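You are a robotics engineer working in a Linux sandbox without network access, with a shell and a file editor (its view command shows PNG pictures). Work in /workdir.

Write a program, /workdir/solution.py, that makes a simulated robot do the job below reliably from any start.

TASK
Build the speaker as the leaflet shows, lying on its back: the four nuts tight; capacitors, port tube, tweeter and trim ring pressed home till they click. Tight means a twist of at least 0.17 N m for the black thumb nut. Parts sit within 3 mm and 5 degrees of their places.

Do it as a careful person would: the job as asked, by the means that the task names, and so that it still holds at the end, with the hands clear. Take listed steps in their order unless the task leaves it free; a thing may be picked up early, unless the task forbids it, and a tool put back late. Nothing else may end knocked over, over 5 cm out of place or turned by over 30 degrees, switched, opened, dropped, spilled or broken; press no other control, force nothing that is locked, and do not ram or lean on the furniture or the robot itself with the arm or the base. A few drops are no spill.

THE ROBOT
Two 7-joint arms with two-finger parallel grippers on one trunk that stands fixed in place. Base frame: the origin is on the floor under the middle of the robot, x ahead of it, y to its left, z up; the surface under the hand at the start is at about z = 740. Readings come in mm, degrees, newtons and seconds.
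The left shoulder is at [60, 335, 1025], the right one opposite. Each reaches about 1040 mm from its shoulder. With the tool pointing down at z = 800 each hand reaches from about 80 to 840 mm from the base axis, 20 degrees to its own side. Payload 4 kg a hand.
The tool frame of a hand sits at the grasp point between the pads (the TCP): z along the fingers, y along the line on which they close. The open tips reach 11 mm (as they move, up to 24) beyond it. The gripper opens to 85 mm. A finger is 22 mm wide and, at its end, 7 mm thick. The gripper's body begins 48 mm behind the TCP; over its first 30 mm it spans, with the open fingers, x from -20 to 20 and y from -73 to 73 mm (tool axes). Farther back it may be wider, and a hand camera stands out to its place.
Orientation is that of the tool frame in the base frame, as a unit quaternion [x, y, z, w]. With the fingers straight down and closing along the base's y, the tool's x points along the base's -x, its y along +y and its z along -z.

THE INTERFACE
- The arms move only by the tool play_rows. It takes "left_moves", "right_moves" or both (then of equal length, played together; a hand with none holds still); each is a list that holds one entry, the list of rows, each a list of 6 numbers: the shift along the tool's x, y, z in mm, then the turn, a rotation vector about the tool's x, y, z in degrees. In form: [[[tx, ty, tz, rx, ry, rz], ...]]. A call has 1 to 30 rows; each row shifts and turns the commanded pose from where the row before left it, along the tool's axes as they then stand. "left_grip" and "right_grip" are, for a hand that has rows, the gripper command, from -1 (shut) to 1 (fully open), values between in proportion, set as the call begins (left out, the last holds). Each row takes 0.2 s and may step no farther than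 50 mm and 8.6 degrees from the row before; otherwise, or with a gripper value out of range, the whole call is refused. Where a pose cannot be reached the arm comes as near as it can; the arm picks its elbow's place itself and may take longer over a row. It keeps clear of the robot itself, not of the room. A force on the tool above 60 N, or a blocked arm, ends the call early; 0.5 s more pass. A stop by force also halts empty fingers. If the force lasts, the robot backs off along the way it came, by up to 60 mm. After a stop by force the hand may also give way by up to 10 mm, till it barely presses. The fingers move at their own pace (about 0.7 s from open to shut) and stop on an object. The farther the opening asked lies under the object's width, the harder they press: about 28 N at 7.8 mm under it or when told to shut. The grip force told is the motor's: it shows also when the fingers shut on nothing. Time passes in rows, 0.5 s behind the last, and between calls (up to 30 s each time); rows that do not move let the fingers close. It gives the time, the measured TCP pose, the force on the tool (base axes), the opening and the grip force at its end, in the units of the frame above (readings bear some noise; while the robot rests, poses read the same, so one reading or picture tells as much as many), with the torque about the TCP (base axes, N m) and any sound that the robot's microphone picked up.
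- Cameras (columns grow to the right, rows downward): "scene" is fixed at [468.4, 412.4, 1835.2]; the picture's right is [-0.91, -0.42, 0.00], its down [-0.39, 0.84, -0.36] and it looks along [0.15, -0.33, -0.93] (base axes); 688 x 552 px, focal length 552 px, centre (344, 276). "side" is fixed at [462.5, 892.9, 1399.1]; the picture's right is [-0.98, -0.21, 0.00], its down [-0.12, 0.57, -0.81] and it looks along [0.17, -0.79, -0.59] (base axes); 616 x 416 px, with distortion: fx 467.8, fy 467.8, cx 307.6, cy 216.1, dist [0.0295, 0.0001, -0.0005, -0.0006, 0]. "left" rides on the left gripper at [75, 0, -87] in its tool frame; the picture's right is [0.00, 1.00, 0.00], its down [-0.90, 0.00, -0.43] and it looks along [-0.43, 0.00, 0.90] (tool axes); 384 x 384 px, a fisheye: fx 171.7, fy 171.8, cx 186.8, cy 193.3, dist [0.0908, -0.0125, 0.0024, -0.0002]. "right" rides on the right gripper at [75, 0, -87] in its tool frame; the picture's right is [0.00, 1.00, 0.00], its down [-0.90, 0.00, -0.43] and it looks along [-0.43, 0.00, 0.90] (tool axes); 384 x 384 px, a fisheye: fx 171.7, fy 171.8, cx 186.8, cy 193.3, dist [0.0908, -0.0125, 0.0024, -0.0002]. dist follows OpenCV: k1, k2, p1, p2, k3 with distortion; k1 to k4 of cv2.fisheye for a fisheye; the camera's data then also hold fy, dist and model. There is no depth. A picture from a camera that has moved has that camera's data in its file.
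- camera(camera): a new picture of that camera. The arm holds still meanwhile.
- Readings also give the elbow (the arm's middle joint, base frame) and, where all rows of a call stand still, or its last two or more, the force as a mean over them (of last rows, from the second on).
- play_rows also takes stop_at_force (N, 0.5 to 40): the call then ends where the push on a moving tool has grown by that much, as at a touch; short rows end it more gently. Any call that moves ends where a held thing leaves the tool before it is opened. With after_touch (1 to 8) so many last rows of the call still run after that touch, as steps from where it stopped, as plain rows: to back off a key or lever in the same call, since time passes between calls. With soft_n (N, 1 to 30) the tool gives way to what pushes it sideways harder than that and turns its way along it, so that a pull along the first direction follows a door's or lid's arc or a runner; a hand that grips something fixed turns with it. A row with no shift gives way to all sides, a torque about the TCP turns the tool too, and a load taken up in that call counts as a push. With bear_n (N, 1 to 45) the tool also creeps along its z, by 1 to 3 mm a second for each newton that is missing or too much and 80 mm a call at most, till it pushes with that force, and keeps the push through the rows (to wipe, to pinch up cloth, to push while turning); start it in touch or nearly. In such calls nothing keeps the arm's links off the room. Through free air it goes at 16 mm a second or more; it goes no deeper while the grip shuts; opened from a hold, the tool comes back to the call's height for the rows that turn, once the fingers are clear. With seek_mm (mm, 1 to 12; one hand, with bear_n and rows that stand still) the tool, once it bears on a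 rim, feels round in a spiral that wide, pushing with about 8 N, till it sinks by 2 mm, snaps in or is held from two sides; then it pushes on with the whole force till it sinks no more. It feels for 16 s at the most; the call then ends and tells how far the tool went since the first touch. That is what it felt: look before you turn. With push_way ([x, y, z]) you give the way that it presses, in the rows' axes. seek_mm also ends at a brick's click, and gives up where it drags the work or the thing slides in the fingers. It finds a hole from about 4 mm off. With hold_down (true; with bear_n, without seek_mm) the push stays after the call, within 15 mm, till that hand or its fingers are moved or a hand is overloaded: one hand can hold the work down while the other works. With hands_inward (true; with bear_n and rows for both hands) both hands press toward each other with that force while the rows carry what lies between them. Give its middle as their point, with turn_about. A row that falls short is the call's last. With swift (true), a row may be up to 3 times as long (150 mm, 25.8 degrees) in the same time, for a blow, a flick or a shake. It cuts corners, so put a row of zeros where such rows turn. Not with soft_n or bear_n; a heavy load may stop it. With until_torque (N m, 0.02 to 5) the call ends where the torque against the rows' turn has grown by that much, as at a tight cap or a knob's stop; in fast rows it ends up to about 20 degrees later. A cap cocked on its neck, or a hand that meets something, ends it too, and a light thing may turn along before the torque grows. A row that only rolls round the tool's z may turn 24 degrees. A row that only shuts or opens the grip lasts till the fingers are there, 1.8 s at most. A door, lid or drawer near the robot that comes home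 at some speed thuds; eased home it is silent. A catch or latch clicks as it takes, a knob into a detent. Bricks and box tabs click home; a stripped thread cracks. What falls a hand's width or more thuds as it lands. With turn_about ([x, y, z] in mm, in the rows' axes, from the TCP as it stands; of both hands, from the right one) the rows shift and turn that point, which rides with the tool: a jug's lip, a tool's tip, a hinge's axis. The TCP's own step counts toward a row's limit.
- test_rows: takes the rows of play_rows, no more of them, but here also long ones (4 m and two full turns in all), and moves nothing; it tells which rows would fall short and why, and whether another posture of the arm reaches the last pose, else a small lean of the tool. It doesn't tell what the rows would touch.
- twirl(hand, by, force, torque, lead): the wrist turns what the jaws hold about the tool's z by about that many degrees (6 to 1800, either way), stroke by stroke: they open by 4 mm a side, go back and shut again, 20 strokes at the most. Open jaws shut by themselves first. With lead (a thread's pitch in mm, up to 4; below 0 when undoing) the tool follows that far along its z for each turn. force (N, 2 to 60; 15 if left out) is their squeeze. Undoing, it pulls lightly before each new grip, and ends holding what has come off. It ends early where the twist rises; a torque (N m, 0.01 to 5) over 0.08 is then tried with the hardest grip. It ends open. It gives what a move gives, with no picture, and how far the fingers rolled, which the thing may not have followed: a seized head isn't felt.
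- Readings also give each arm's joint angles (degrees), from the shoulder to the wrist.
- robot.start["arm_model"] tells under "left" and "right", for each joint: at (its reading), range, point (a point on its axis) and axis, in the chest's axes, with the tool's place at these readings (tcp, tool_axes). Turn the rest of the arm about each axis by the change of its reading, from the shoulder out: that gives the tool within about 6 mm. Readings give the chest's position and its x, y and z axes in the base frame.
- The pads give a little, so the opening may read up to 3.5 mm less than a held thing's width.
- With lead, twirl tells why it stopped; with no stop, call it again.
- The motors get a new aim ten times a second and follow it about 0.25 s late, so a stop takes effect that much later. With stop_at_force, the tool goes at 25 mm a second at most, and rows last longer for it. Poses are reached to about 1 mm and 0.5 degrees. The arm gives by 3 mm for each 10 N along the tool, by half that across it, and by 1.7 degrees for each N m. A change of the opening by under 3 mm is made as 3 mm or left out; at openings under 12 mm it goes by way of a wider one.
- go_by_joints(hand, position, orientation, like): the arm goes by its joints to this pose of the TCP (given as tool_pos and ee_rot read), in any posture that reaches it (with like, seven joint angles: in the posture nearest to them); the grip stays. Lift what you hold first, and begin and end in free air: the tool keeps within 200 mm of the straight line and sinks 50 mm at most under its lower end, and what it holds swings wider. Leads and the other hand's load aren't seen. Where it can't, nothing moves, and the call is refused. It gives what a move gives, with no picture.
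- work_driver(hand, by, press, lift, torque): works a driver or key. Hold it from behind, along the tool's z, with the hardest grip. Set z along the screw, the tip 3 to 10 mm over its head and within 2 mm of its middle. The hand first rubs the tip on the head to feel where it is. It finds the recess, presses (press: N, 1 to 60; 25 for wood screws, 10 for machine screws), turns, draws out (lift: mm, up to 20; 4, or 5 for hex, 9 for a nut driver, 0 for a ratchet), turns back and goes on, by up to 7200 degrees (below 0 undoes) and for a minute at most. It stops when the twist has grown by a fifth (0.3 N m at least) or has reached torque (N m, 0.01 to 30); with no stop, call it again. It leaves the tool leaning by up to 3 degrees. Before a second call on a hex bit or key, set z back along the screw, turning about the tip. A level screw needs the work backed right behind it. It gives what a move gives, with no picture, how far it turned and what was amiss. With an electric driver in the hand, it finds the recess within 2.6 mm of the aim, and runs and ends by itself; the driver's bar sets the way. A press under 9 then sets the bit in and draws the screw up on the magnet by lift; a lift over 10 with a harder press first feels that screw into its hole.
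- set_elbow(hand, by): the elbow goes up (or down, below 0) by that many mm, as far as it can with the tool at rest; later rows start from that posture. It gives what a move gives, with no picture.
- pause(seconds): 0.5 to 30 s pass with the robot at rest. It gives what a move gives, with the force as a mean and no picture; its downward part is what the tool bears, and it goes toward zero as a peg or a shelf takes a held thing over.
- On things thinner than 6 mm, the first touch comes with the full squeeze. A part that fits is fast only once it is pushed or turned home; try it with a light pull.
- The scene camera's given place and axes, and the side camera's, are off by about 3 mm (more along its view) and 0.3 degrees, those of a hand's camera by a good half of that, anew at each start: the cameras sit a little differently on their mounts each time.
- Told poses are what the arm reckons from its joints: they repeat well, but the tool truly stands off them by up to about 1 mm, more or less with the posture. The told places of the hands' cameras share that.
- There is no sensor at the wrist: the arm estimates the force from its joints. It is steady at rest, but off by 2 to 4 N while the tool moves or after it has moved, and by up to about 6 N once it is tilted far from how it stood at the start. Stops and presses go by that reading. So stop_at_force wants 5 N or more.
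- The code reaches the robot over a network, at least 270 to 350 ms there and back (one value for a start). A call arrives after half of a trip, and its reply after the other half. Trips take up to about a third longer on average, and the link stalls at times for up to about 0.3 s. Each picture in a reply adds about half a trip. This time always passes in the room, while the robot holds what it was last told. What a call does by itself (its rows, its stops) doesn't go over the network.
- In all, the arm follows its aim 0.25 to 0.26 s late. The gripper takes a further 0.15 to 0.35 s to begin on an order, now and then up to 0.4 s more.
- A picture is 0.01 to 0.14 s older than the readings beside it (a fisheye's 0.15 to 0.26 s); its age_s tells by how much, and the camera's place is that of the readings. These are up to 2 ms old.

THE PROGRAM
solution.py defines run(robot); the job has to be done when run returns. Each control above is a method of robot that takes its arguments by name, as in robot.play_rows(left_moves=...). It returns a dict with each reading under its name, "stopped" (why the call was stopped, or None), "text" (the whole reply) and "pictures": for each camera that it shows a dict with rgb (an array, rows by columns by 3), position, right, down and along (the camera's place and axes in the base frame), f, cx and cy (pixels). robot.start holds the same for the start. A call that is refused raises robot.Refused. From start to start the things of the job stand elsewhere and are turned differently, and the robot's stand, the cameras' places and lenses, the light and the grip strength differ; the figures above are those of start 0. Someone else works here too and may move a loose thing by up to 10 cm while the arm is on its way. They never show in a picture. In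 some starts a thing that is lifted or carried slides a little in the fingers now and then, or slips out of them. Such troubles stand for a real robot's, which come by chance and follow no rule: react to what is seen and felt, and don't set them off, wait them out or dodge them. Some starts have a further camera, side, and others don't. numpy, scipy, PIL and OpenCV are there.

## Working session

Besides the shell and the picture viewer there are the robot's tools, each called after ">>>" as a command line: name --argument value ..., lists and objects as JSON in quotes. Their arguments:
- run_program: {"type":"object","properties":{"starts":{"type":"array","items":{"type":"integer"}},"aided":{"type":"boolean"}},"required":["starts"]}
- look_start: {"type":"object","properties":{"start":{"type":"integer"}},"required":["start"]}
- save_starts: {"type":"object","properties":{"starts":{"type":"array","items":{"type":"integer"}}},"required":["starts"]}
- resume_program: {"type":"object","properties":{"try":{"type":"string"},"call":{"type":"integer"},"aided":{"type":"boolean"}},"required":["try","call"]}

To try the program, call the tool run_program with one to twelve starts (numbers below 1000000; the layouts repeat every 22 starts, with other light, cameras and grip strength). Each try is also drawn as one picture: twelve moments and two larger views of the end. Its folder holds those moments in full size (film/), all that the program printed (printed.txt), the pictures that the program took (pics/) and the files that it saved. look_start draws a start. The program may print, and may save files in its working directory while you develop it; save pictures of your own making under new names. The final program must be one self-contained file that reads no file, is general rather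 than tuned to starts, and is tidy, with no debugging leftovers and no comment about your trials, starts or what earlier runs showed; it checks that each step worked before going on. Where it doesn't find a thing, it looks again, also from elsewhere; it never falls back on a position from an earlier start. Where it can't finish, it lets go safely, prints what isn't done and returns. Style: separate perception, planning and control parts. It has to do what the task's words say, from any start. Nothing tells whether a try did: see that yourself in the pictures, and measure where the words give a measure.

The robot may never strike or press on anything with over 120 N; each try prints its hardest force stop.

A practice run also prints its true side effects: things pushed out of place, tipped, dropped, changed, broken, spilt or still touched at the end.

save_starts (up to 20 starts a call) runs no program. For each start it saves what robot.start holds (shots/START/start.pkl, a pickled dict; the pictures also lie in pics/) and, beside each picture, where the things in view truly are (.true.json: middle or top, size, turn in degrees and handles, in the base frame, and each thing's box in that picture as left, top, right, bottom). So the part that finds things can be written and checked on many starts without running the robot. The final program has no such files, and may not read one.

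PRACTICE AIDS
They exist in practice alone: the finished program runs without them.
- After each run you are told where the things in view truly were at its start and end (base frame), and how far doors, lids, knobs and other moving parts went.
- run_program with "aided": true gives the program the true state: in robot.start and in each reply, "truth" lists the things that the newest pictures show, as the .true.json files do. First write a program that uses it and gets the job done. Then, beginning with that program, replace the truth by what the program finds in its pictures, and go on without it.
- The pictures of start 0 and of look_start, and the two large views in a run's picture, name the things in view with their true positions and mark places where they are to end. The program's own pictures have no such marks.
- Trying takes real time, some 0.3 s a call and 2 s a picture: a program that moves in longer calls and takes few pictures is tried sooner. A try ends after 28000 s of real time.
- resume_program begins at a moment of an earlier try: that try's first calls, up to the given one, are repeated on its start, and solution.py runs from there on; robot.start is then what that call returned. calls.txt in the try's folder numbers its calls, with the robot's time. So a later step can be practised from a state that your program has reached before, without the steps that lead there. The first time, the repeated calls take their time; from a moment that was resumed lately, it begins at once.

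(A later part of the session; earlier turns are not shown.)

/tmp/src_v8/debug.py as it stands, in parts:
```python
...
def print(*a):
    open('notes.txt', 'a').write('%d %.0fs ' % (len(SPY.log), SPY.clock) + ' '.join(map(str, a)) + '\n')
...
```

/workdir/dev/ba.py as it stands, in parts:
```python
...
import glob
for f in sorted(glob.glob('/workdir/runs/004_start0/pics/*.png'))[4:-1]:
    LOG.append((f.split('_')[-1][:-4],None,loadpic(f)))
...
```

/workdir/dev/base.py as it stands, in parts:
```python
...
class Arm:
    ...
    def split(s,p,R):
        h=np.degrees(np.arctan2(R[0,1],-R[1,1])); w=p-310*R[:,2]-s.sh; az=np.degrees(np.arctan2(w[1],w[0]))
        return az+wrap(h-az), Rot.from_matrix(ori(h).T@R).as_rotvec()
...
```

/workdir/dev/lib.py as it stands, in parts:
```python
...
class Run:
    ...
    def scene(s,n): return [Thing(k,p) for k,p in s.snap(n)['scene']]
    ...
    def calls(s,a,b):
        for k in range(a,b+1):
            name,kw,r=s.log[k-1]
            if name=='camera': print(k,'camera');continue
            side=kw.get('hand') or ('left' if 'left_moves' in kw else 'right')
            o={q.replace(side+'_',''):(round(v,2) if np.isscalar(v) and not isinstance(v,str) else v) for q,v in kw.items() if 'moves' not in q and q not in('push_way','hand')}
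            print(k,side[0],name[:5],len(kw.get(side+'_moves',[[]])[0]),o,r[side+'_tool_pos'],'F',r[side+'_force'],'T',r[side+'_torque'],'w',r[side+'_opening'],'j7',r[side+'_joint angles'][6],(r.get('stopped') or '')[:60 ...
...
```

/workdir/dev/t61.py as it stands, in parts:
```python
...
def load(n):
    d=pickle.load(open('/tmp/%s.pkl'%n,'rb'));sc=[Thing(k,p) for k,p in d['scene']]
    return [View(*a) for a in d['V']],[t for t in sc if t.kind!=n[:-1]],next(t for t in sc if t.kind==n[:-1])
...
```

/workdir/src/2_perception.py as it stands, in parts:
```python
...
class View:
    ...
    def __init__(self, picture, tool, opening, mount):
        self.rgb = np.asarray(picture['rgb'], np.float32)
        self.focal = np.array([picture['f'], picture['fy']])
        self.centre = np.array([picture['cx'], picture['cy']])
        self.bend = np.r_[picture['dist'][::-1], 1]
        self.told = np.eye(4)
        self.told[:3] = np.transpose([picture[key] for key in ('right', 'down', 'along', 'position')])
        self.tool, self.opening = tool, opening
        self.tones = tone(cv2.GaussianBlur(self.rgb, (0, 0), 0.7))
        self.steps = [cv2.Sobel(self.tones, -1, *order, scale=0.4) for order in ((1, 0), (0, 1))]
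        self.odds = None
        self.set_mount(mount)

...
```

>>> run_program --starts '[104,105,106,107,108,109,110,111,112,113,114,115]'

```text
start 104: the program ran to its end; ended at 1607 s after 359 calls; force stops 0; side effects: none; picture: runs/028_start104/film.png
truly, at the start (base frame, mm): speaker cabinet middle [656.0, 73.0, 787.0], turned -90.0 degrees; crossover board middle [706.0, -160.0, 750.0], turned -90.0 degrees; copper coil middle [695.0, -250.0, 748.0], turned -78.0 degrees; damping pad middle [608.0, -130.0, 752.0], turned -95.0 degrees; damping pad middle [599.0, -276.0, 752.0], turned -70.0 degrees; cross brace middle [601.0, -406.0, 755.0], turned -104.0 degrees; dowel middle [524.0, -147.0, 759.0], turned -89.0 degrees; dowel middle [524.0, -187.0, 759.0], turned -89.0 degrees; dowel middle [525.0, -227.0, 759.0], turned -89.0 degrees; dowel middle [526.0, -267.0, 759.0], turned -89.0 degrees; speaker baffle middle [659.0, 359.0, 760.0], turned -93.0 degrees; woofer middle [823.0, 197.0, 773.0], turned -100.0 degrees; yellow capacitor middle [720.0, -310.0, 752.0], turned -79.0 degrees; yellow capacitor middle [789.0, -293.0, 752.0], turned -98.0 degrees; black thumb nut middle [524.0, 453.0, 747.0], turned -81.0 degrees; black thumb nut middle [519.0, 381.0, 747.0], turned -92.0 degrees
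truly, at the end (base frame, mm): speaker cabinet middle [631.0, 67.0, 787.0], turned -89.0 degrees; crossover board middle [632.0, 7.0, 763.0], turned -89.0 degrees; copper coil middle [632.0, 29.0, 764.0], turned -13.0 degrees; damping pad middle [604.0, 122.0, 761.0], turned -89.0 degrees; damping pad middle [657.0, 122.0, 761.0], turned 90.0 degrees; cross brace middle [631.0, 64.0, 795.0], turned -89.0 degrees; dowel middle [702.0, 143.0, 810.0], turned -43.0 degrees; dowel middle [557.0, 141.0, 810.0], turned -44.0 degrees; dowel middle [704.0, 18.0, 810.0], turned -44.0 degrees; dowel middle [559.0, 16.0, 810.0], turned -74.0 degrees; speaker baffle middle [630.0, 66.0, 821.0], turned -89.0 degrees; woofer middle [629.0, 122.0, 815.0], turned -98.0 degrees; yellow capacitor middle [654.0, 0.0, 768.0], turned -94.0 degrees; yellow capacitor middle [610.0, -1.0, 768.0], turned -98.0 degrees; black thumb nut middle [693.0, 181.0, 834.0], turned -74.0 degrees; black thumb nut middle [567.0, 180.0, 834.0], turned -90.0 degrees
The speaker is built.

start 105: the program ran to its end; ended at 1621 s after 352 calls; force stops 0; side effects: none; picture: runs/028_start105/film.png
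truly, at the start (base frame, mm): speaker cabinet middle [615.0, 53.0, 787.0], turned -102.0 degrees; crossover board middle [668.0, -187.0, 750.0], turned -94.0 degrees; copper coil middle [647.0, -309.0, 748.0], turned -88.0 degrees; damping pad middle [595.0, -160.0, 752.0], turned -87.0 degrees; damping pad middle [595.0, -270.0, 752.0], turned -92.0 degrees; cross brace middle [626.0, -356.0, 755.0], turned -89.0 degrees; dowel middle [543.0, -180.0, 759.0], turned -97.0 degrees; dowel middle [538.0, -220.0, 759.0], turned -97.0 degrees; dowel middle [533.0, -260.0, 759.0], turned -97.0 degrees; dowel middle [529.0, -300.0, 759.0], turned -97.0 degrees; speaker baffle middle [652.0, 371.0, 760.0], turned -90.0 degrees; woofer middle [823.0, 266.0, 773.0], turned -120.0 degrees; yellow capacitor middle [779.0, -282.0, 752.0], turned -50.0 degrees; yellow capacitor middle [658.0, -395.0, 752.0], turned -82.0 degrees; black thumb nut middle [532.0, 468.0, 747.0], turned -72.0 degrees; black thumb nut middle [539.0, 387.0, 747.0], turned -111.0 degrees
truly, at the end (base frame, mm): speaker cabinet middle [619.0, 55.0, 787.0], turned -102.0 degrees; crossover board middle [605.0, -4.0, 763.0], turned -103.0 degrees; copper coil middle [610.0, 17.0, 764.0], turned 17.0 degrees; damping pad middle [605.0, 114.0, 761.0], turned -102.0 degrees; damping pad middle [657.0, 102.0, 761.0], turned -102.0 degrees; cross brace middle [619.0, 52.0, 795.0], turned -102.0 degrees; dowel middle [706.0, 112.0, 810.0], turned -57.0 degrees; dowel middle [564.0, 143.0, 810.0], turned -57.0 degrees; dowel middle [679.0, -10.0, 810.0], turned -148.0 degrees; dowel middle [538.0, 21.0, 810.0], turned -49.0 degrees; speaker baffle middle [620.0, 54.0, 821.0], turned -102.0 degrees;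 woofer middle [632.0, 108.0, 815.0], turned -145.0 degrees; yellow capacitor middle [625.0, -17.0, 768.0], turned -81.0 degrees; yellow capacitor middle [582.0, -7.0, 768.0], turned 26.0 degrees; black thumb nut middle [705.0, 151.0, 834.0], turned -72.0 degrees; black thumb nut middle [581.0, 178.0, 834.0], turned -117.0 degrees
The speaker is built.

start 106: the program ran to its end; ended at 1522 s after 339 calls; force stops 0; side effects: none; picture: runs/028_start106/film.png
truly, at the start (base frame, mm): speaker cabinet middle [641.0, 62.0, 787.0], turned -79.0 degrees; crossover board middle [697.0, -179.0, 750.0], turned -94.0 degrees; copper coil middle [647.0, -269.0, 748.0], turned -77.0 degrees; damping pad middle [606.0, -170.0, 752.0], turned -71.0 degrees; damping pad middle [595.0, -270.0, 752.0], turned -92.0 degrees; cross brace middle [610.0, -366.0, 755.0], turned -93.0 degrees; dowel middle [535.0, -162.0, 759.0], turned -89.0 degrees; dowel middle [536.0, -202.0, 759.0], turned -89.0 degrees; dowel middle [536.0, -242.0, 759.0], turned -89.0 degrees; dowel middle [536.0, -282.0, 759.0], turned -89.0 degrees; speaker baffle middle [652.0, 378.0, 760.0], turned -90.0 degrees; woofer middle [820.0, 221.0, 773.0], turned -82.0 degrees; yellow capacitor middle [776.0, -331.0, 752.0], turned -74.0 degrees; yellow capacitor middle [648.0, -411.0, 752.0], turned -58.0 degrees; black thumb nut middle [533.0, 444.0, 747.0], turned -100.0 degrees; black thumb nut middle [531.0, 392.0, 747.0], turned -83.0 degrees
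truly, at the end (base frame, mm): speaker cabinet middle [614.0, 50.0, 787.0], turned -78.0 degrees; crossover board middle [628.0, -8.0, 763.0], turned -77.0 degrees; copper coil middle [623.0, 13.0, 764.0], turned 10.0 degrees; damping pad middle [577.0, 99.0, 761.0], turned -78.0 degrees; damping pad middle [629.0, 110.0, 761.0], turned -78.0 degrees; cross brace middle [614.0, 48.0, 795.0], turned -78.0 degrees; dowel middle [669.0, 139.0, 810.0], turned -33.0 degrees; dowel middle [695.0, 16.0, 810.0], turned -123.0 degrees; speaker baffle middle [613.0, 49.0, 821.0], turned -78.0 degrees; woofer middle [602.0, 103.0, 815.0], turned -85.0 degrees; yellow capacitor middle [651.0, -11.0, 768.0], turned -77.0 degrees; yellow capacitor middle [608.0, -21.0, 768.0], turned 59.0 degrees; black thumb nut middle [652.0, 174.0, 834.0], turned -109.0 degrees; black thumb nut middle [529.0, 148.0, 834.0], turned -79.0 degrees; black thumb nut middle [576.0, -73.0, 834.0], turned -88.0 degrees; black thumb nut middle [699.0, -47.0, 834.0], turned 135.0 degrees
The speaker is built.

start 107: the program ran to its end; ended at 1650 s after 375 calls; force stops 0; side effects: none; picture: runs/028_start107/film.png
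truly, at the start (base frame, mm): speaker cabinet middle [648.0, 44.0, 787.0], turned -93.0 degrees; crossover board middle [669.0, -177.0, 750.0], turned -87.0 degrees; copper coil middle [649.0, -285.0, 748.0], turned -101.0 degrees; damping pad middle [588.0, -154.0, 752.0], turned -86.0 degrees; damping pad middle [594.0, -276.0, 752.0], turned -91.0 degrees; cross brace middle [695.0, -408.0, 755.0], turned -89.0 degrees; dowel middle [538.0, -144.0, 759.0], turned -91.0 degrees; dowel middle [537.0, -184.0, 759.0], turned -91.0 degrees; dowel middle [537.0, -224.0, 759.0], turned -91.0 degrees; dowel middle [536.0, -264.0, 759.0], turned -91.0 degrees; speaker baffle middle [642.0, 382.0, 760.0], turned -87.0 degrees; woofer middle [849.0, 218.0, 773.0], turned -77.0 degrees; yellow capacitor middle [792.0, -277.0, 752.0], turned -75.0 degrees; yellow capacitor middle [757.0, -323.0, 752.0], turned -95.0 degrees; black thumb nut middle [526.0, 436.0, 747.0], turned -93.0 degrees; black thumb nut middle [522.0, 383.0, 747.0], turned -103.0 degrees
truly, at the end (base frame, mm): speaker cabinet middle [651.0, 42.0, 787.0], turned -93.0 degrees; crossover board middle [649.0, -17.0, 763.0], turned -92.0 degrees; copper coil middle [650.0, 5.0, 764.0], turned -17.0 degrees; damping pad middle [627.0, 98.0, 761.0], turned -93.0 degrees; damping pad middle [682.0, 95.0, 761.0], turned -94.0 degrees; cross brace middle [651.0, 39.0, 795.0], turned -93.0 degrees; dowel middle [728.0, 114.0, 810.0], turned -47.0 degrees; dowel middle [583.0, 120.0, 810.0], turned -47.0 degrees; dowel middle [721.0, -11.0, 810.0], turned -49.0 degrees; dowel middle [577.0, -4.0, 810.0], turned -136.0 degrees; speaker baffle middle [652.0, 42.0, 821.0], turned -93.0 degrees; woofer middle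 [655.0, 97.0, 815.0], turned -80.0 degrees; yellow capacitor middle [671.0, -26.0, 768.0], turned -94.0 degrees; yellow capacitor middle [627.0, -24.0, 768.0], turned -68.0 degrees; black thumb nut middle [720.0, 152.0, 834.0], turned -101.0 degrees; black thumb nut middle [594.0, 158.0, 834.0], turned -87.0 degrees
The speaker is built.

start 108: the program ran to its end; ended at 1795 s after 415 calls; force stops 0; side effects: none; picture: runs/028_start108/film.png
truly, at the start (base frame, mm): speaker cabinet middle [654.0, 27.0, 787.0], turned -88.0 degrees; crossover board middle [710.0, -180.0, 750.0], turned -115.0 degrees; copper coil middle [673.0, -273.0, 748.0], turned -78.0 degrees; damping pad middle [598.0, -172.0, 752.0], turned -74.0 degrees; damping pad middle [614.0, -268.0, 752.0], turned -90.0 degrees; cross brace middle [594.0, -397.0, 755.0], turned -60.0 degrees; dowel middle [536.0, -190.0, 759.0], turned -92.0 degrees; dowel middle [534.0, -230.0, 759.0], turned -92.0 degrees; speaker baffle middle [656.0, 350.0, 760.0], turned -94.0 degrees; woofer middle [821.0, 286.0, 773.0], turned -91.0 degrees; yellow capacitor middle [733.0, -306.0, 752.0], turned -80.0 degrees; yellow capacitor middle [780.0, -297.0, 752.0], turned -86.0 degrees; black thumb nut middle [522.0, 459.0, 747.0], turned -80.0 degrees; black thumb nut middle [531.0, 391.0, 747.0], turned -75.0 degrees; black thumb nut middle [525.0, 311.0, 747.0], turned -86.0 degrees; black thumb nut middle [536.0, 245.0, 747.0], turned -56.0 degrees
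truly, at the end (base frame, mm): speaker cabinet middle [645.0, 28.0, 787.0], turned -87.0 degrees; crossover board middle [650.0, -32.0, 763.0], turned -86.0 degrees; copper coil middle [649.0, -10.0, 764.0], turned 1.0 degrees; damping pad middle [614.0, 83.0, 761.0], turned -86.0 degrees; damping pad middle [669.0, 84.0, 761.0], turned -87.0 degrees; cross brace middle [645.0, 25.0, 795.0], turned -87.0 degrees; dowel middle [714.0, 107.0, 810.0], turned -42.0 degrees; dowel middle [569.0, 100.0, 810.0], turned -42.0 degrees; dowel middle [720.0, -18.0, 810.0], turned -43.0 degrees; speaker baffle middle [645.0, 29.0, 821.0], turned -87.0 degrees; woofer middle [643.0, 84.0, 815.0], turned -118.0 degrees; yellow capacitor middle [672.0, -38.0, 768.0], turned -53.0 degrees; yellow capacitor middle [628.0, -41.0, 768.0], turned -82.0 degrees; black thumb nut middle [702.0, 144.0, 834.0], turned -71.0 degrees; black thumb nut middle [577.0, 138.0, 834.0], turned -72.0 degrees; black thumb nut middle [588.0, -88.0, 834.0], turned -99.0 degrees
The speaker is built.

start 109: the program ran to its end; ended at 2155 s after 487 calls; force stops 0; side effects: none; picture: runs/028_start109/film.png
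truly, at the start (base frame, mm): speaker cabinet middle [638.0, 37.0, 787.0], turned -98.0 degrees; crossover board middle [673.0, -168.0, 750.0], turned -93.0 degrees; copper coil middle [686.0, -262.0, 748.0], turned -77.0 degrees; damping pad middle [593.0, -173.0, 752.0], turned -90.0 degrees; damping pad middle [608.0, -276.0, 752.0], turned -87.0 degrees; cross brace middle [612.0, -372.0, 755.0], turned -102.0 degrees; dowel middle [539.0, -167.0, 759.0], turned -88.0 degrees; dowel middle [540.0, -207.0, 759.0], turned -88.0 degrees; dowel middle [541.0, -247.0, 759.0], turned -88.0 degrees; dowel middle [542.0, -287.0, 759.0], turned -88.0 degrees; speaker baffle middle [644.0, 340.0, 760.0], turned -85.0 degrees; woofer middle [841.0, 273.0, 773.0], turned -83.0 degrees; yellow capacitor middle [763.0, -244.0, 752.0], turned -95.0 degrees; yellow capacitor middle [738.0, -340.0, 752.0], turned -106.0 degrees; black thumb nut middle [526.0, 440.0, 747.0], turned -90.0 degrees; black thumb nut middle [526.0, 383.0, 747.0], turned -90.0 degrees
truly, at the end (base frame, mm): speaker cabinet middle [639.0, 40.0, 787.0], turned -98.0 degrees; crossover board middle [632.0, -19.0, 763.0], turned -97.0 degrees; damping pad middle [619.0, 98.0, 761.0], turned -98.0 degrees; cross brace middle [639.0, 38.0, 795.0], turned -98.0 degrees; dowel middle [721.0, 105.0, 810.0], turned -53.0 degrees; dowel middle [577.0, 124.0, 810.0], turned -52.0 degrees; dowel middle [705.0, -19.0, 810.0], turned -23.0 degrees; dowel middle [561.0, 0.0, 810.0], turned -59.0 degrees; speaker baffle middle [640.0, 41.0, 821.0], turned -98.0 degrees; woofer middle [647.0, 96.0, 815.0], turned -105.0 degrees; yellow capacitor middle [653.0, -30.0, 768.0], turned -57.0 degrees; black thumb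 nut middle [717.0, 144.0, 834.0], turned -79.0 degrees; black thumb nut middle [592.0, 161.0, 834.0], turned -130.0 degrees; black thumb nut middle [562.0, -63.0, 834.0], turned -95.0 degrees; black thumb nut middle [686.0, -80.0, 834.0], turned -125.0 degrees; trim ring middle [647.0, 95.0, 833.0], turned -54.0 degrees
The speaker is built.

start 110: the program ran to its end; ended at 1542 s after 332 calls; force stops 0; side effects: none; picture: runs/028_start110/film.png
truly, at the start (base frame, mm): speaker cabinet middle [640.0, 45.0, 787.0], turned -90.0 degrees; crossover board middle [686.0, -167.0, 750.0], turned -79.0 degrees; copper coil middle [649.0, -308.0, 748.0], turned -68.0 degrees; damping pad middle [576.0, -145.0, 752.0], turned -83.0 degrees; damping pad middle [589.0, -258.0, 752.0], turned -98.0 degrees; cross brace middle [626.0, -387.0, 755.0], turned -89.0 degrees; dowel middle [523.0, -185.0, 759.0], turned -91.0 degrees; dowel middle [522.0, -225.0, 759.0], turned -91.0 degrees; speaker baffle middle [645.0, 336.0, 760.0], turned -90.0 degrees; woofer middle [830.0, 198.0, 773.0], turned -85.0 degrees; yellow capacitor middle [709.0, -298.0, 752.0], turned -87.0 degrees; yellow capacitor middle [726.0, -391.0, 752.0], turned -84.0 degrees; black thumb nut middle [535.0, 442.0, 747.0], turned -78.0 degrees; black thumb nut middle [519.0, 369.0, 747.0], turned -93.0 degrees; black thumb nut middle [523.0, 221.0, 747.0], turned -90.0 degrees; black thumb nut middle [531.0, 317.0, 747.0], turned -73.0 degrees
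truly, at the end (base frame, mm): speaker cabinet middle [642.0, 50.0, 787.0], turned -90.0 degrees; crossover board middle [642.0, -9.0, 763.0], turned -90.0 degrees; copper coil middle [642.0, 12.0, 764.0], turned 5.0 degrees; damping pad middle [614.0, 104.0, 761.0], turned -89.0 degrees; damping pad middle [668.0, 105.0, 761.0], turned -90.0 degrees; cross brace middle [642.0, 47.0, 795.0], turned -90.0 degrees; dowel middle [714.0, 125.0, 810.0], turned -45.0 degrees; dowel middle [569.0, 125.0, 810.0], turned -43.0 degrees; dowel middle [715.0, 1.0, 810.0], turned -74.0 degrees; speaker baffle middle [642.0, 50.0, 821.0], turned -89.0 degrees; woofer middle [642.0, 106.0, 815.0], turned -85.0 degrees; yellow capacitor middle [664.0, -17.0, 768.0], turned -42.0 degrees; yellow capacitor middle [620.0, -17.0, 768.0], turned -52.0 degrees; black thumb nut middle [704.0, 163.0, 834.0], turned 44.0 degrees; black thumb nut middle [578.0, 163.0, 834.0], turned -76.0 degrees; black thumb nut middle [705.0, -63.0, 834.0], turned -29.0 degrees
The speaker is built.

start 111: the program ran to its end; ended at 1662 s after 364 calls; force stops 0; side effects: none; picture: runs/028_start111/film.png
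truly, at the start (base frame, mm): speaker cabinet middle [655.0, 32.0, 787.0], turned -97.0 degrees; crossover board middle [672.0, -181.0, 750.0], turned -80.0 degrees; copper coil middle [664.0, -307.0, 748.0], turned -65.0 degrees; damping pad middle [595.0, -160.0, 752.0], turned -87.0 degrees; damping pad middle [595.0, -270.0, 752.0], turned -95.0 degrees; cross brace middle [609.0, -410.0, 755.0], turned -98.0 degrees; dowel middle [539.0, -148.0, 759.0], turned -92.0 degrees; dowel middle [537.0, -188.0, 759.0], turned -92.0 degrees; dowel middle [536.0, -228.0, 759.0], turned -92.0 degrees; dowel middle [534.0, -268.0, 759.0], turned -92.0 degrees; speaker baffle middle [654.0, 382.0, 760.0], turned -89.0 degrees; woofer middle [861.0, 261.0, 773.0], turned -61.0 degrees; yellow capacitor middle [594.0, -337.0, 752.0], turned -68.0 degrees; yellow capacitor middle [718.0, -297.0, 752.0], turned -71.0 degrees; black thumb nut middle [541.0, 493.0, 747.0], turned -68.0 degrees; black thumb nut middle [539.0, 377.0, 747.0], turned -103.0 degrees
truly, at the end (base frame, mm): speaker cabinet middle [652.0, 36.0, 787.0], turned -98.0 degrees; crossover board middle [645.0, -23.0, 763.0], turned -97.0 degrees; copper coil middle [648.0, -2.0, 764.0], turned 5.0 degrees; damping pad middle [633.0, 93.0, 761.0], turned -98.0 degrees; damping pad middle [687.0, 86.0, 761.0], turned -98.0 degrees; cross brace middle [651.0, 33.0, 795.0], turned -98.0 degrees; dowel middle [734.0, 100.0, 810.0], turned -53.0 degrees; dowel middle [591.0, 120.0, 810.0], turned -53.0 degrees; dowel middle [717.0, -23.0, 810.0], turned -52.0 degrees; dowel middle [574.0, -4.0, 810.0], turned -140.0 degrees; speaker baffle middle [653.0, 35.0, 821.0], turned -98.0 degrees; woofer middle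 [661.0, 90.0, 815.0], turned -84.0 degrees; yellow capacitor middle [622.0, -29.0, 768.0], turned -121.0 degrees; yellow capacitor middle [666.0, -34.0, 768.0], turned -34.0 degrees; black thumb nut middle [730.0, 139.0, 834.0], turned -87.0 degrees; black thumb nut middle [605.0, 156.0, 834.0], turned -96.0 degrees
The speaker is built.

start 112: the program ran to its end; ended at 1558 s after 336 calls; force stops 0; side effects: none; picture: runs/028_start112/film.png
truly, at the start (base frame, mm): speaker cabinet middle [596.0, 74.0, 787.0], turned -86.0 degrees; crossover board middle [685.0, -168.0, 750.0], turned -87.0 degrees; copper coil middle [691.0, -260.0, 748.0], turned -65.0 degrees; damping pad middle [604.0, -127.0, 752.0], turned -87.0 degrees; damping pad middle [596.0, -293.0, 752.0], turned -87.0 degrees; cross brace middle [604.0, -380.0, 755.0], turned -102.0 degrees; dowel middle [543.0, -181.0, 759.0], turned -89.0 degrees; dowel middle [543.0, -221.0, 759.0], turned -89.0 degrees; dowel middle [544.0, -261.0, 759.0], turned -89.0 degrees; speaker baffle middle [646.0, 391.0, 760.0], turned -87.0 degrees; woofer middle [778.0, 141.0, 773.0], turned -109.0 degrees; yellow capacitor middle [666.0, -308.0, 752.0], turned -72.0 degrees; yellow capacitor middle [756.0, -288.0, 752.0], turned -60.0 degrees; black thumb nut middle [526.0, 437.0, 747.0], turned -79.0 degrees; black thumb nut middle [531.0, 366.0, 747.0], turned -86.0 degrees; black thumb nut middle [526.0, 326.0, 747.0], turned -90.0 degrees
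truly, at the end (base frame, mm): speaker cabinet middle [604.0, 83.0, 787.0], turned -88.0 degrees; crossover board middle [607.0, 22.0, 763.0], turned -88.0 degrees; copper coil middle [606.0, 43.0, 764.0], turned 13.0 degrees; damping pad middle [576.0, 136.0, 761.0], turned -88.0 degrees; damping pad middle [630.0, 138.0, 761.0], turned -88.0 degrees; cross brace middle [605.0, 80.0, 795.0], turned -88.0 degrees; dowel middle [674.0, 160.0, 810.0], turned -43.0 degrees; dowel middle [678.0, 35.0, 810.0], turned -134.0 degrees; speaker baffle middle [605.0, 82.0, 821.0], turned -88.0 degrees; woofer middle [604.0, 137.0, 815.0], turned -108.0 degrees; yellow capacitor middle [629.0, 15.0, 768.0], turned -70.0 degrees; yellow capacitor middle [585.0, 13.0, 768.0], turned -28.0 degrees; black thumb nut middle [664.0, 198.0, 834.0], turned -75.0 degrees; black thumb nut middle [538.0, 194.0, 834.0], turned -120.0 degrees; black thumb nut middle [545.0, -32.0, 834.0], turned 20.0 degrees; black thumb nut middle [671.0, -28.0, 834.0], turned 17.0 degrees
The speaker is built.

start 113: the program ran to its end; ended at 1841 s after 409 calls; force stops 0; side effects: none; picture: runs/028_start113/film.png
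truly, at the start (base frame, mm): speaker cabinet middle [638.0, 67.0, 787.0], turned -91.0 degrees; crossover board middle [673.0, -153.0, 750.0], turned -85.0 degrees; copper coil middle [647.0, -281.0, 748.0], turned -93.0 degrees; damping pad middle [587.0, -138.0, 752.0], turned -80.0 degrees; damping pad middle [585.0, -265.0, 752.0], turned -83.0 degrees; cross brace middle [615.0, -375.0, 755.0], turned -121.0 degrees; dowel middle [523.0, -136.0, 759.0], turned -89.0 degrees; dowel middle [524.0, -176.0, 759.0], turned -89.0 degrees; dowel middle [524.0, -216.0, 759.0], turned -89.0 degrees; dowel middle [525.0, -256.0, 759.0], turned -89.0 degrees; speaker baffle middle [639.0, 353.0, 760.0], turned -91.0 degrees; woofer middle [860.0, 271.0, 773.0], turned -123.0 degrees; yellow capacitor middle [695.0, -250.0, 752.0], turned -123.0 degrees; yellow capacitor middle [770.0, -303.0, 752.0], turned -71.0 degrees; black thumb nut middle [526.0, 440.0, 747.0], turned -90.0 degrees; black thumb nut middle [522.0, 399.0, 747.0], turned -85.0 degrees
truly, at the end (base frame, mm): speaker cabinet middle [640.0, 67.0, 787.0], turned -91.0 degrees; crossover board middle [640.0, 7.0, 763.0], turned -90.0 degrees; copper coil middle [640.0, 28.0, 764.0], turned -14.0 degrees; damping pad middle [614.0, 123.0, 761.0], turned -90.0 degrees; damping pad middle [667.0, 121.0, 761.0], turned -90.0 degrees; cross brace middle [640.0, 64.0, 795.0], turned -90.0 degrees; dowel middle [713.0, 141.0, 810.0], turned -45.0 degrees; dowel middle [712.0, 16.0, 810.0], turned -44.0 degrees; dowel middle [567.0, 18.0, 810.0], turned -61.0 degrees; speaker baffle middle [641.0, 68.0, 821.0], turned -90.0 degrees; woofer middle [642.0, 122.0, 815.0], turned -135.0 degrees; yellow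 capacitor middle [662.0, -1.0, 768.0], turned -95.0 degrees; yellow capacitor middle [618.0, -2.0, 768.0], turned -41.0 degrees; black thumb nut middle [704.0, 179.0, 834.0], turned -122.0 degrees; black thumb nut middle [578.0, 181.0, 834.0], turned -85.0 degrees; black thumb nut middle [576.0, -45.0, 834.0], turned -91.0 degrees
The speaker is built.

start 114: the program ran to its end; ended at 1603 s after 344 calls; force stops 0; side effects: none; picture: runs/028_start114/film.png
truly, at the start (base frame, mm): speaker cabinet middle [656.0, 52.0, 787.0], turned -96.0 degrees; crossover board middle [702.0, -160.0, 750.0], turned -99.0 degrees; copper coil middle [654.0, -288.0, 748.0], turned -113.0 degrees; damping pad middle [611.0, -146.0, 752.0], turned -72.0 degrees; damping pad middle [595.0, -270.0, 752.0], turned -92.0 degrees; cross brace middle [575.0, -358.0, 755.0], turned -84.0 degrees; speaker baffle middle [646.0, 338.0, 760.0], turned -91.0 degrees; woofer middle [843.0, 270.0, 773.0], turned -96.0 degrees; yellow capacitor middle [782.0, -225.0, 752.0], turned -66.0 degrees; yellow capacitor middle [782.0, -307.0, 752.0], turned -75.0 degrees; black thumb nut middle [531.0, 451.0, 747.0], turned -106.0 degrees; black thumb nut middle [521.0, 383.0, 747.0], turned -86.0 degrees; black thumb nut middle [536.0, 317.0, 747.0], turned -101.0 degrees; black thumb nut middle [529.0, 221.0, 747.0], turned -82.0 degrees; trim ring middle [861.0, -74.0, 746.0], turned -98.0 degrees; tweeter middle [788.0, 469.0, 759.0], turned -75.0 degrees
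truly, at the end (base frame, mm): speaker cabinet middle [664.0, 63.0, 787.0], turned -97.0 degrees; crossover board middle [658.0, 3.0, 763.0], turned -96.0 degrees; copper coil middle [660.0, 24.0, 764.0], turned -44.0 degrees; damping pad middle [643.0, 120.0, 761.0], turned -97.0 degrees; damping pad middle [696.0, 114.0, 761.0], turned -97.0 degrees; cross brace middle [663.0, 60.0, 795.0], turned -97.0 degrees; dowel middle [744.0, 129.0, 810.0], turned -51.0 degrees; dowel middle [730.0, 5.0, 810.0], turned -47.0 degrees; speaker baffle middle [664.0, 63.0, 821.0], turned -96.0 degrees; woofer middle [670.0, 119.0, 815.0], turned -118.0 degrees; yellow capacitor middle [679.0, -7.0, 768.0], turned -102.0 degrees; yellow capacitor middle [635.0, -3.0, 768.0], turned -82.0 degrees; black thumb nut middle [739.0, 168.0, 834.0], turned -129.0 degrees; black thumb nut middle [614.0, 182.0, 834.0], turned -82.0 degrees; black thumb nut middle [588.0, -43.0, 834.0], turned -92.0 degrees; black thumb nut middle [713.0, -57.0, 834.0], turned 144.0 degrees
The speaker is built.

start 115: the program ran to its end; ended at 1552 s after 348 calls; force stops 0; side effects: none; picture: runs/028_start115/film.png
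truly, at the start (base frame, mm): speaker cabinet middle [652.0, 69.0, 787.0], turned -93.0 degrees; crossover board middle [691.0, -166.0, 750.0], turned -86.0 degrees; copper coil middle [660.0, -271.0, 748.0], turned -79.0 degrees; damping pad middle [600.0, -147.0, 752.0], turned -85.0 degrees; damping pad middle [597.0, -275.0, 752.0], turned -89.0 degrees; cross brace middle [570.0, -391.0, 755.0], turned -86.0 degrees; dowel middle [527.0, -147.0, 759.0], turned -85.0 degrees; dowel middle [531.0, -187.0, 759.0], turned -85.0 degrees; dowel middle [534.0, -227.0, 759.0], turned -85.0 degrees; dowel middle [537.0, -267.0, 759.0], turned -85.0 degrees; speaker baffle middle [651.0, 369.0, 760.0], turned -92.0 degrees; woofer middle [818.0, 209.0, 773.0], turned -104.0 degrees; yellow capacitor middle [621.0, -351.0, 752.0], turned -123.0 degrees; yellow capacitor middle [810.0, -287.0, 752.0], turned -64.0 degrees; black thumb nut middle [527.0, 446.0, 747.0], turned -83.0 degrees; black thumb nut middle [523.0, 396.0, 747.0], turned -91.0 degrees
truly, at the end (base frame, mm): speaker cabinet middle [642.0, 67.0, 787.0], turned -94.0 degrees; crossover board middle [638.0, 7.0, 763.0], turned -93.0 degrees; copper coil middle [640.0, 28.0, 764.0], turned -9.0 degrees; damping pad middle [617.0, 123.0, 761.0], turned -93.0 degrees; damping pad middle [672.0, 120.0, 761.0], turned -94.0 degrees; cross brace middle [641.0, 64.0, 795.0], turned -94.0 degrees; dowel middle [718.0, 137.0, 810.0], turned -46.0 degrees; dowel middle [711.0, 12.0, 810.0], turned -49.0 degrees; speaker baffle middle [641.0, 66.0, 821.0], turned -94.0 degrees; woofer middle [645.0, 122.0, 815.0], turned -107.0 degrees; yellow capacitor middle [616.0, 0.0, 768.0], turned -21.0 degrees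; yellow capacitor middle [660.0, -2.0, 768.0], turned -82.0 degrees; black thumb nut middle [711.0, 176.0, 834.0], turned -79.0 degrees; black thumb nut middle [586.0, 184.0, 834.0], turned -53.0 degrees; black thumb nut middle [572.0, -42.0, 834.0], turned -92.0 degrees; black thumb nut middle [698.0, -50.0, 834.0], turned -47.0 degrees
The speaker is built.
```

```bash
cd /workdir/runs; ls 028_start109 028_start109/film; ls 028_start109/pics | tail -4; grep -n -i -E "twirl" 028_start109/calls.txt | head -4 | cut -c1-260; tail -12 028_start109/calls.txt | cut -c1-220; for r in 028_*; do echo $r snaps $(grep -c -i -E "snap|click" $r/calls.txt) left $(grep -c "left the tool" $r/calls.txt) thud $(grep -c -i thud $r/calls.txt); done
```

```text
028_start109:
calls.txt
film
film.png
pics
printed.txt
solution.py

028_start109/film:
00_0s.png
01_43s.png
02_100s.png
03_148s.png
04_213s.png
05_350s.png
06_533s.png
07_835s.png
08_1196s.png
09_1521s.png
10_1862s.png
11_2155s.png
532_right.json
532_right.png
538_left.json
538_left.png
351:351 1196.2 s twirl
352:352 1266.9 s twirl
353:353 1313.9 s twirl
354:354 1325.6 s twirl
476 2130.5 s play_rows
477 2130.8 s camera
478 2133.4 s play_rows
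479 2134.8 s play_rows
480 2136.2 s play_rows
481 2140.2 s play_rows
482 2143.9 s play_rows
483 2144.2 s camera
484 2147.6 s play_rows
485 2150.4 s play_rows
486 2151.8 s play_rows
487 2155.1 s play_rows
028_start104 snaps 0 left 0 thud 0
028_start105 snaps 0 left 0 thud 0
028_start106 snaps 0 left 0 thud 0
028_start107 snaps 0 left 0 thud 0
028_start108 snaps 0 left 0 thud 0
028_start109 snaps 0 left 0 thud 0
028_start110 snaps 0 left 0 thud 0
028_start111 snaps 0 left 0 thud 0
028_start112 snaps 0 left 0 thud 0
028_start113 snaps 0 left 0 thud 0
028_start114 snaps 0 left 0 thud 0
028_start115 snaps 0 left 0 thud 0
```

```bash
cd /workdir/runs; export OMP_NUM_THREADS=1; python - <<'EOF'
import glob,cv2,numpy as np,json
A=[];B=[]
for d in sorted(glob.glob('028_*')):
    f=cv2.imread(d+'/film.png');h=f.shape[0]
    last=cv2.imread(sorted(glob.glob(d+'/film/*'))[-1])
    j=json.load(open(sorted(glob.glob(d+'/pics/*scene.json'))[0]))
    if d.endswith('104'): print(j.keys(),last.shape,f.shape)
    p=np.array([640,55,820.])-j['position'];z=p@j['along'];u=j['cx']+j['f']*(p@j['right'])/z;v=j['cy']+j['f']*(p@j['down'])/z
    c=cv2.resize(cv2.getRectSubPix(last,(200,200),(float(u),float(v))),(330,330),interpolation=cv2.INTER_CUBIC);cv2.putText(c,d[-3:],(5,18),0,.6,(255,0,255),2);A.append(c)
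    c=cv2.imread(sorted(glob.glob(d+'/pics/*.png'))[-1]);c=cv2.resize(c[20:300,52:332],(330,330));cv2.putText(c,d[-3:],(5,18),0,.6,(255,0,255),2);B.append(c)
    L=[l.split() for l in open(d+'/calls.txt')];L=[l for l in L if l[0].isdigit()]
    n=0;out=[]
    for a,b in zip(L,L[1:]):
        n+=a[3]=='camera'
        if a[3]=='camera' and float(b[1])-float(a[1])>14 and int(a[0])>34: out.append((int(a[0]),n))
    print(d,'long thinks after (call, picture)',out,'twirls',sum(l[3]=='twirl' for l in L))
g=lambda I:np.vstack([np.hstack(I[k:k+4]) for k in (0,4,8)])
cv2.imwrite('/workdir/pics/end_scene.png',g(A));cv2.imwrite('/workdir/pics/end_hand.png',g(B))
EOF
```

```text
dict_keys(['position', 'right', 'down', 'along', 'f', 'cx', 'cy', 'age_s']) (400, 640, 3) (1000, 1280, 3)
028_start104 long thinks after (call, picture) [(105, 35), (127, 42), (292, 80), (300, 84)] twirls 16
028_start105 long thinks after (call, picture) [(106, 35), (128, 42), (315, 85), (323, 89)] twirls 16
028_start106 long thinks after (call, picture) [(105, 35), (127, 42)] twirls 16
028_start107 long thinks after (call, picture) [(84, 28), (126, 43), (138, 48), (146, 52), (167, 59)] twirls 16
028_start108 long thinks after (call, picture) [(58, 22), (66, 26), (98, 33), (107, 37), (168, 54), (190, 61)] twirls 16
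028_start109 long thinks after (call, picture) [(106, 35), (128, 42), (135, 45), (143, 49), (152, 53), (159, 56), (167, 60), (176, 64), (185, 68), (201, 73), (263, 91), (272, 95), (281, 99)] twirls 16
028_start110 long thinks after (call, picture) [(106, 35), (128, 42)] twirls 16
028_start111 long thinks after (call, picture) [(105, 35), (127, 42), (339, 91), (347, 95)] twirls 16
028_start112 long thinks after (call, picture) [(105, 35), (127, 42)] twirls 16
028_start113 long thinks after (call, picture) [(52, 20), (67, 25), (76, 29), (134, 44), (143, 48), (164, 55), (186, 62), (395, 109), (403, 113)] twirls 16
028_start114 long thinks after (call, picture) [(106, 35), (128, 42)] twirls 16
028_start115 long thinks after (call, picture) [(105, 35), (127, 42)] twirls 16
```

View /workdir/pics/end_scene.png

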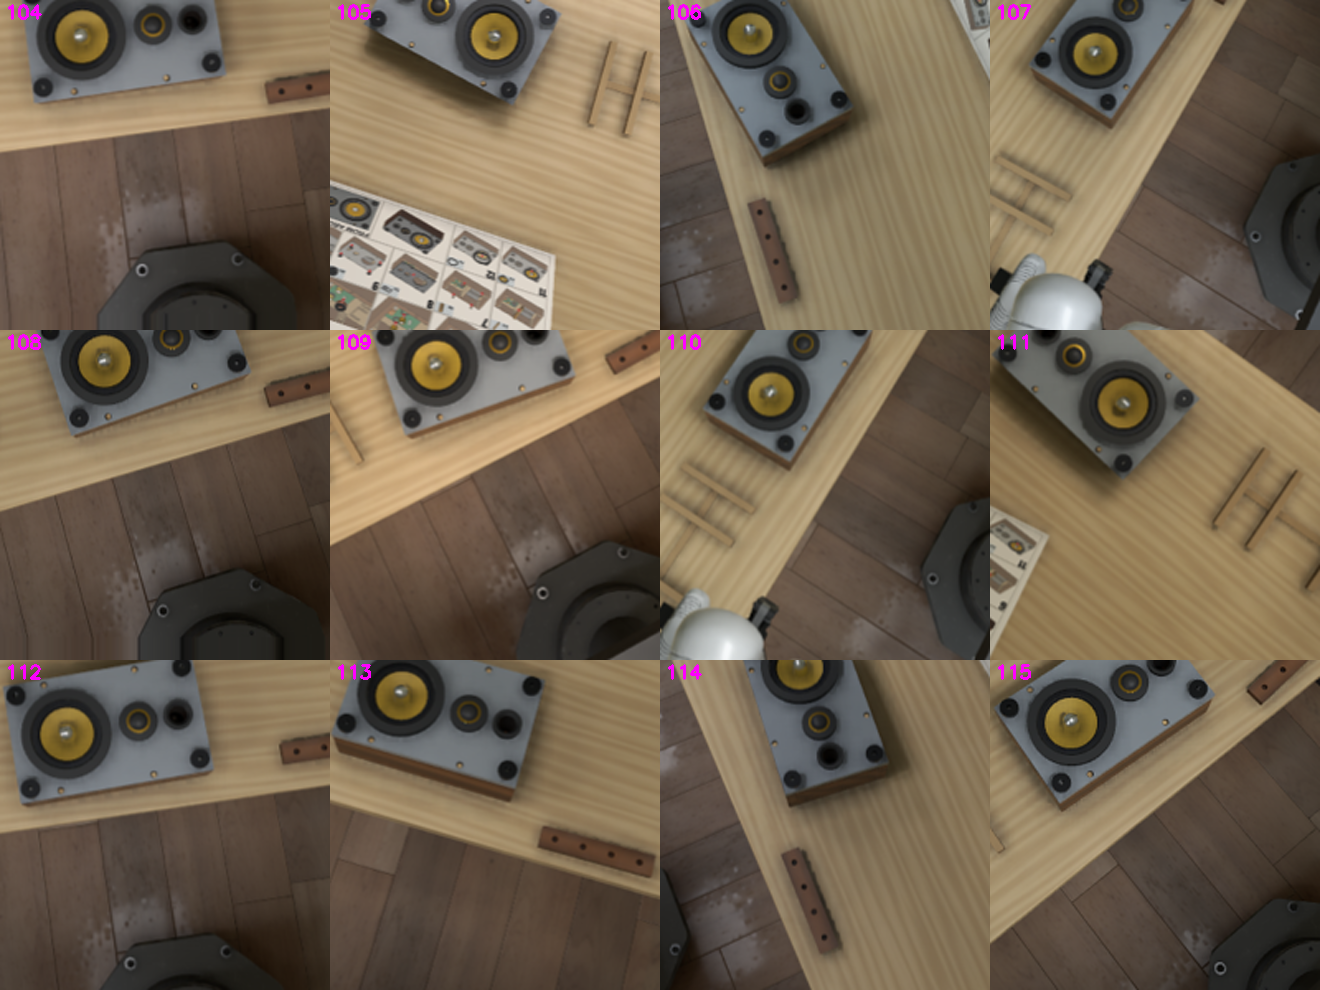

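View /workdir/pics/end_hand.png

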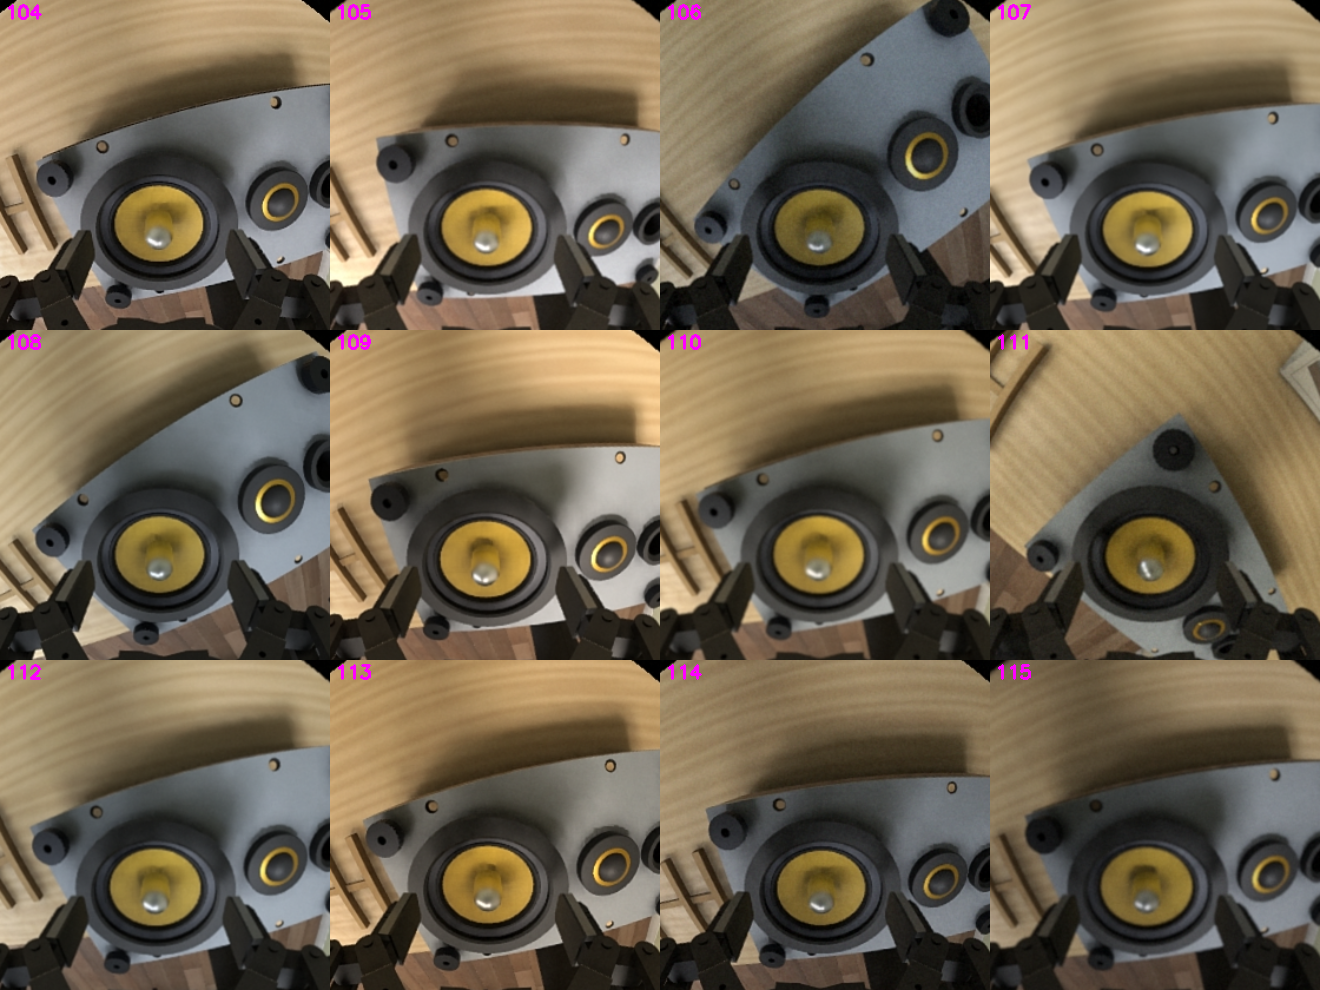

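```bash
cd /workdir/runs; export OMP_NUM_THREADS=1; python - <<'EOF'
import glob,cv2,numpy as np
A=[];B=[]
for d in sorted(glob.glob('028_*')):
    c=cv2.resize(cv2.imread(sorted(glob.glob(d+'/film/*'))[-1])[50:330,180:460],(330,330),interpolation=cv2.INTER_CUBIC);cv2.putText(c,d[-3:],(5,18),0,.6,(255,0,255),2);A.append(c)
cv2.imwrite('/workdir/pics/end_scene.png',np.vstack([np.hstack(A[k:k+4]) for k in (0,4,8)]))
for s,call,n in ((104,292,80),(105,315,85),(107,138,48),(108,58,22),(108,98,33),(109,135,45),(109,159,56),(109,263,91),(111,339,91),(113,67,25),(113,134,44),(113,395,109)):
    P=[p for p in sorted(glob.glob('028_start%d/pics/*.png'%s)) if '/000_' not in p]
    L=[l.split() for l in open('028_start%d/calls.txt'%s)]
    print(s,call,''.join(l[3][0] for l in L[call-24:call]))
    for k in (n-3,n+2):
        c=cv2.resize(cv2.imread(P[k-1])[30:290,62:322],(250,250));cv2.putText(c,'%d c%d %s'%(s,call,'before' if k<n else 'after'),(5,16),0,.5,(255,0,255),2);B.append(c)
cv2.imwrite('/workdir/pics/recov.png',np.vstack([np.hstack(B[k:k+6]) for k in range(0,24,6)]))
EOF
cmp /workdir/solution.py 028_start115/solution.py && echo same
```

```text
104 292 pcppttttpcppcppppppcpcpc
105 315 ppppcppppcppppcpcppcpcpc
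107 138 cppppcpcpcpcppcpcppcpcpc
108 58 ppppcpcpppcpcppppppcpcpc
108 98 pppppcppppppcppppppcpcpc
109 135 ppcpcpppppcpcpcpcppcpcpc
109 159 pcpcpcpcppcpcpcpcppcpcpc
109 263 ppppcppppppcpcpcpcpcpcpc
111 339 ppcpppcppcppppcpcppcpcpc
113 67 ppcpcpcpcpcppppcpppcpcpc
113 134 pppcpcpppcppcppppppcpcpc
113 395 cppcppppcpppppcppppcpcpc
same
```

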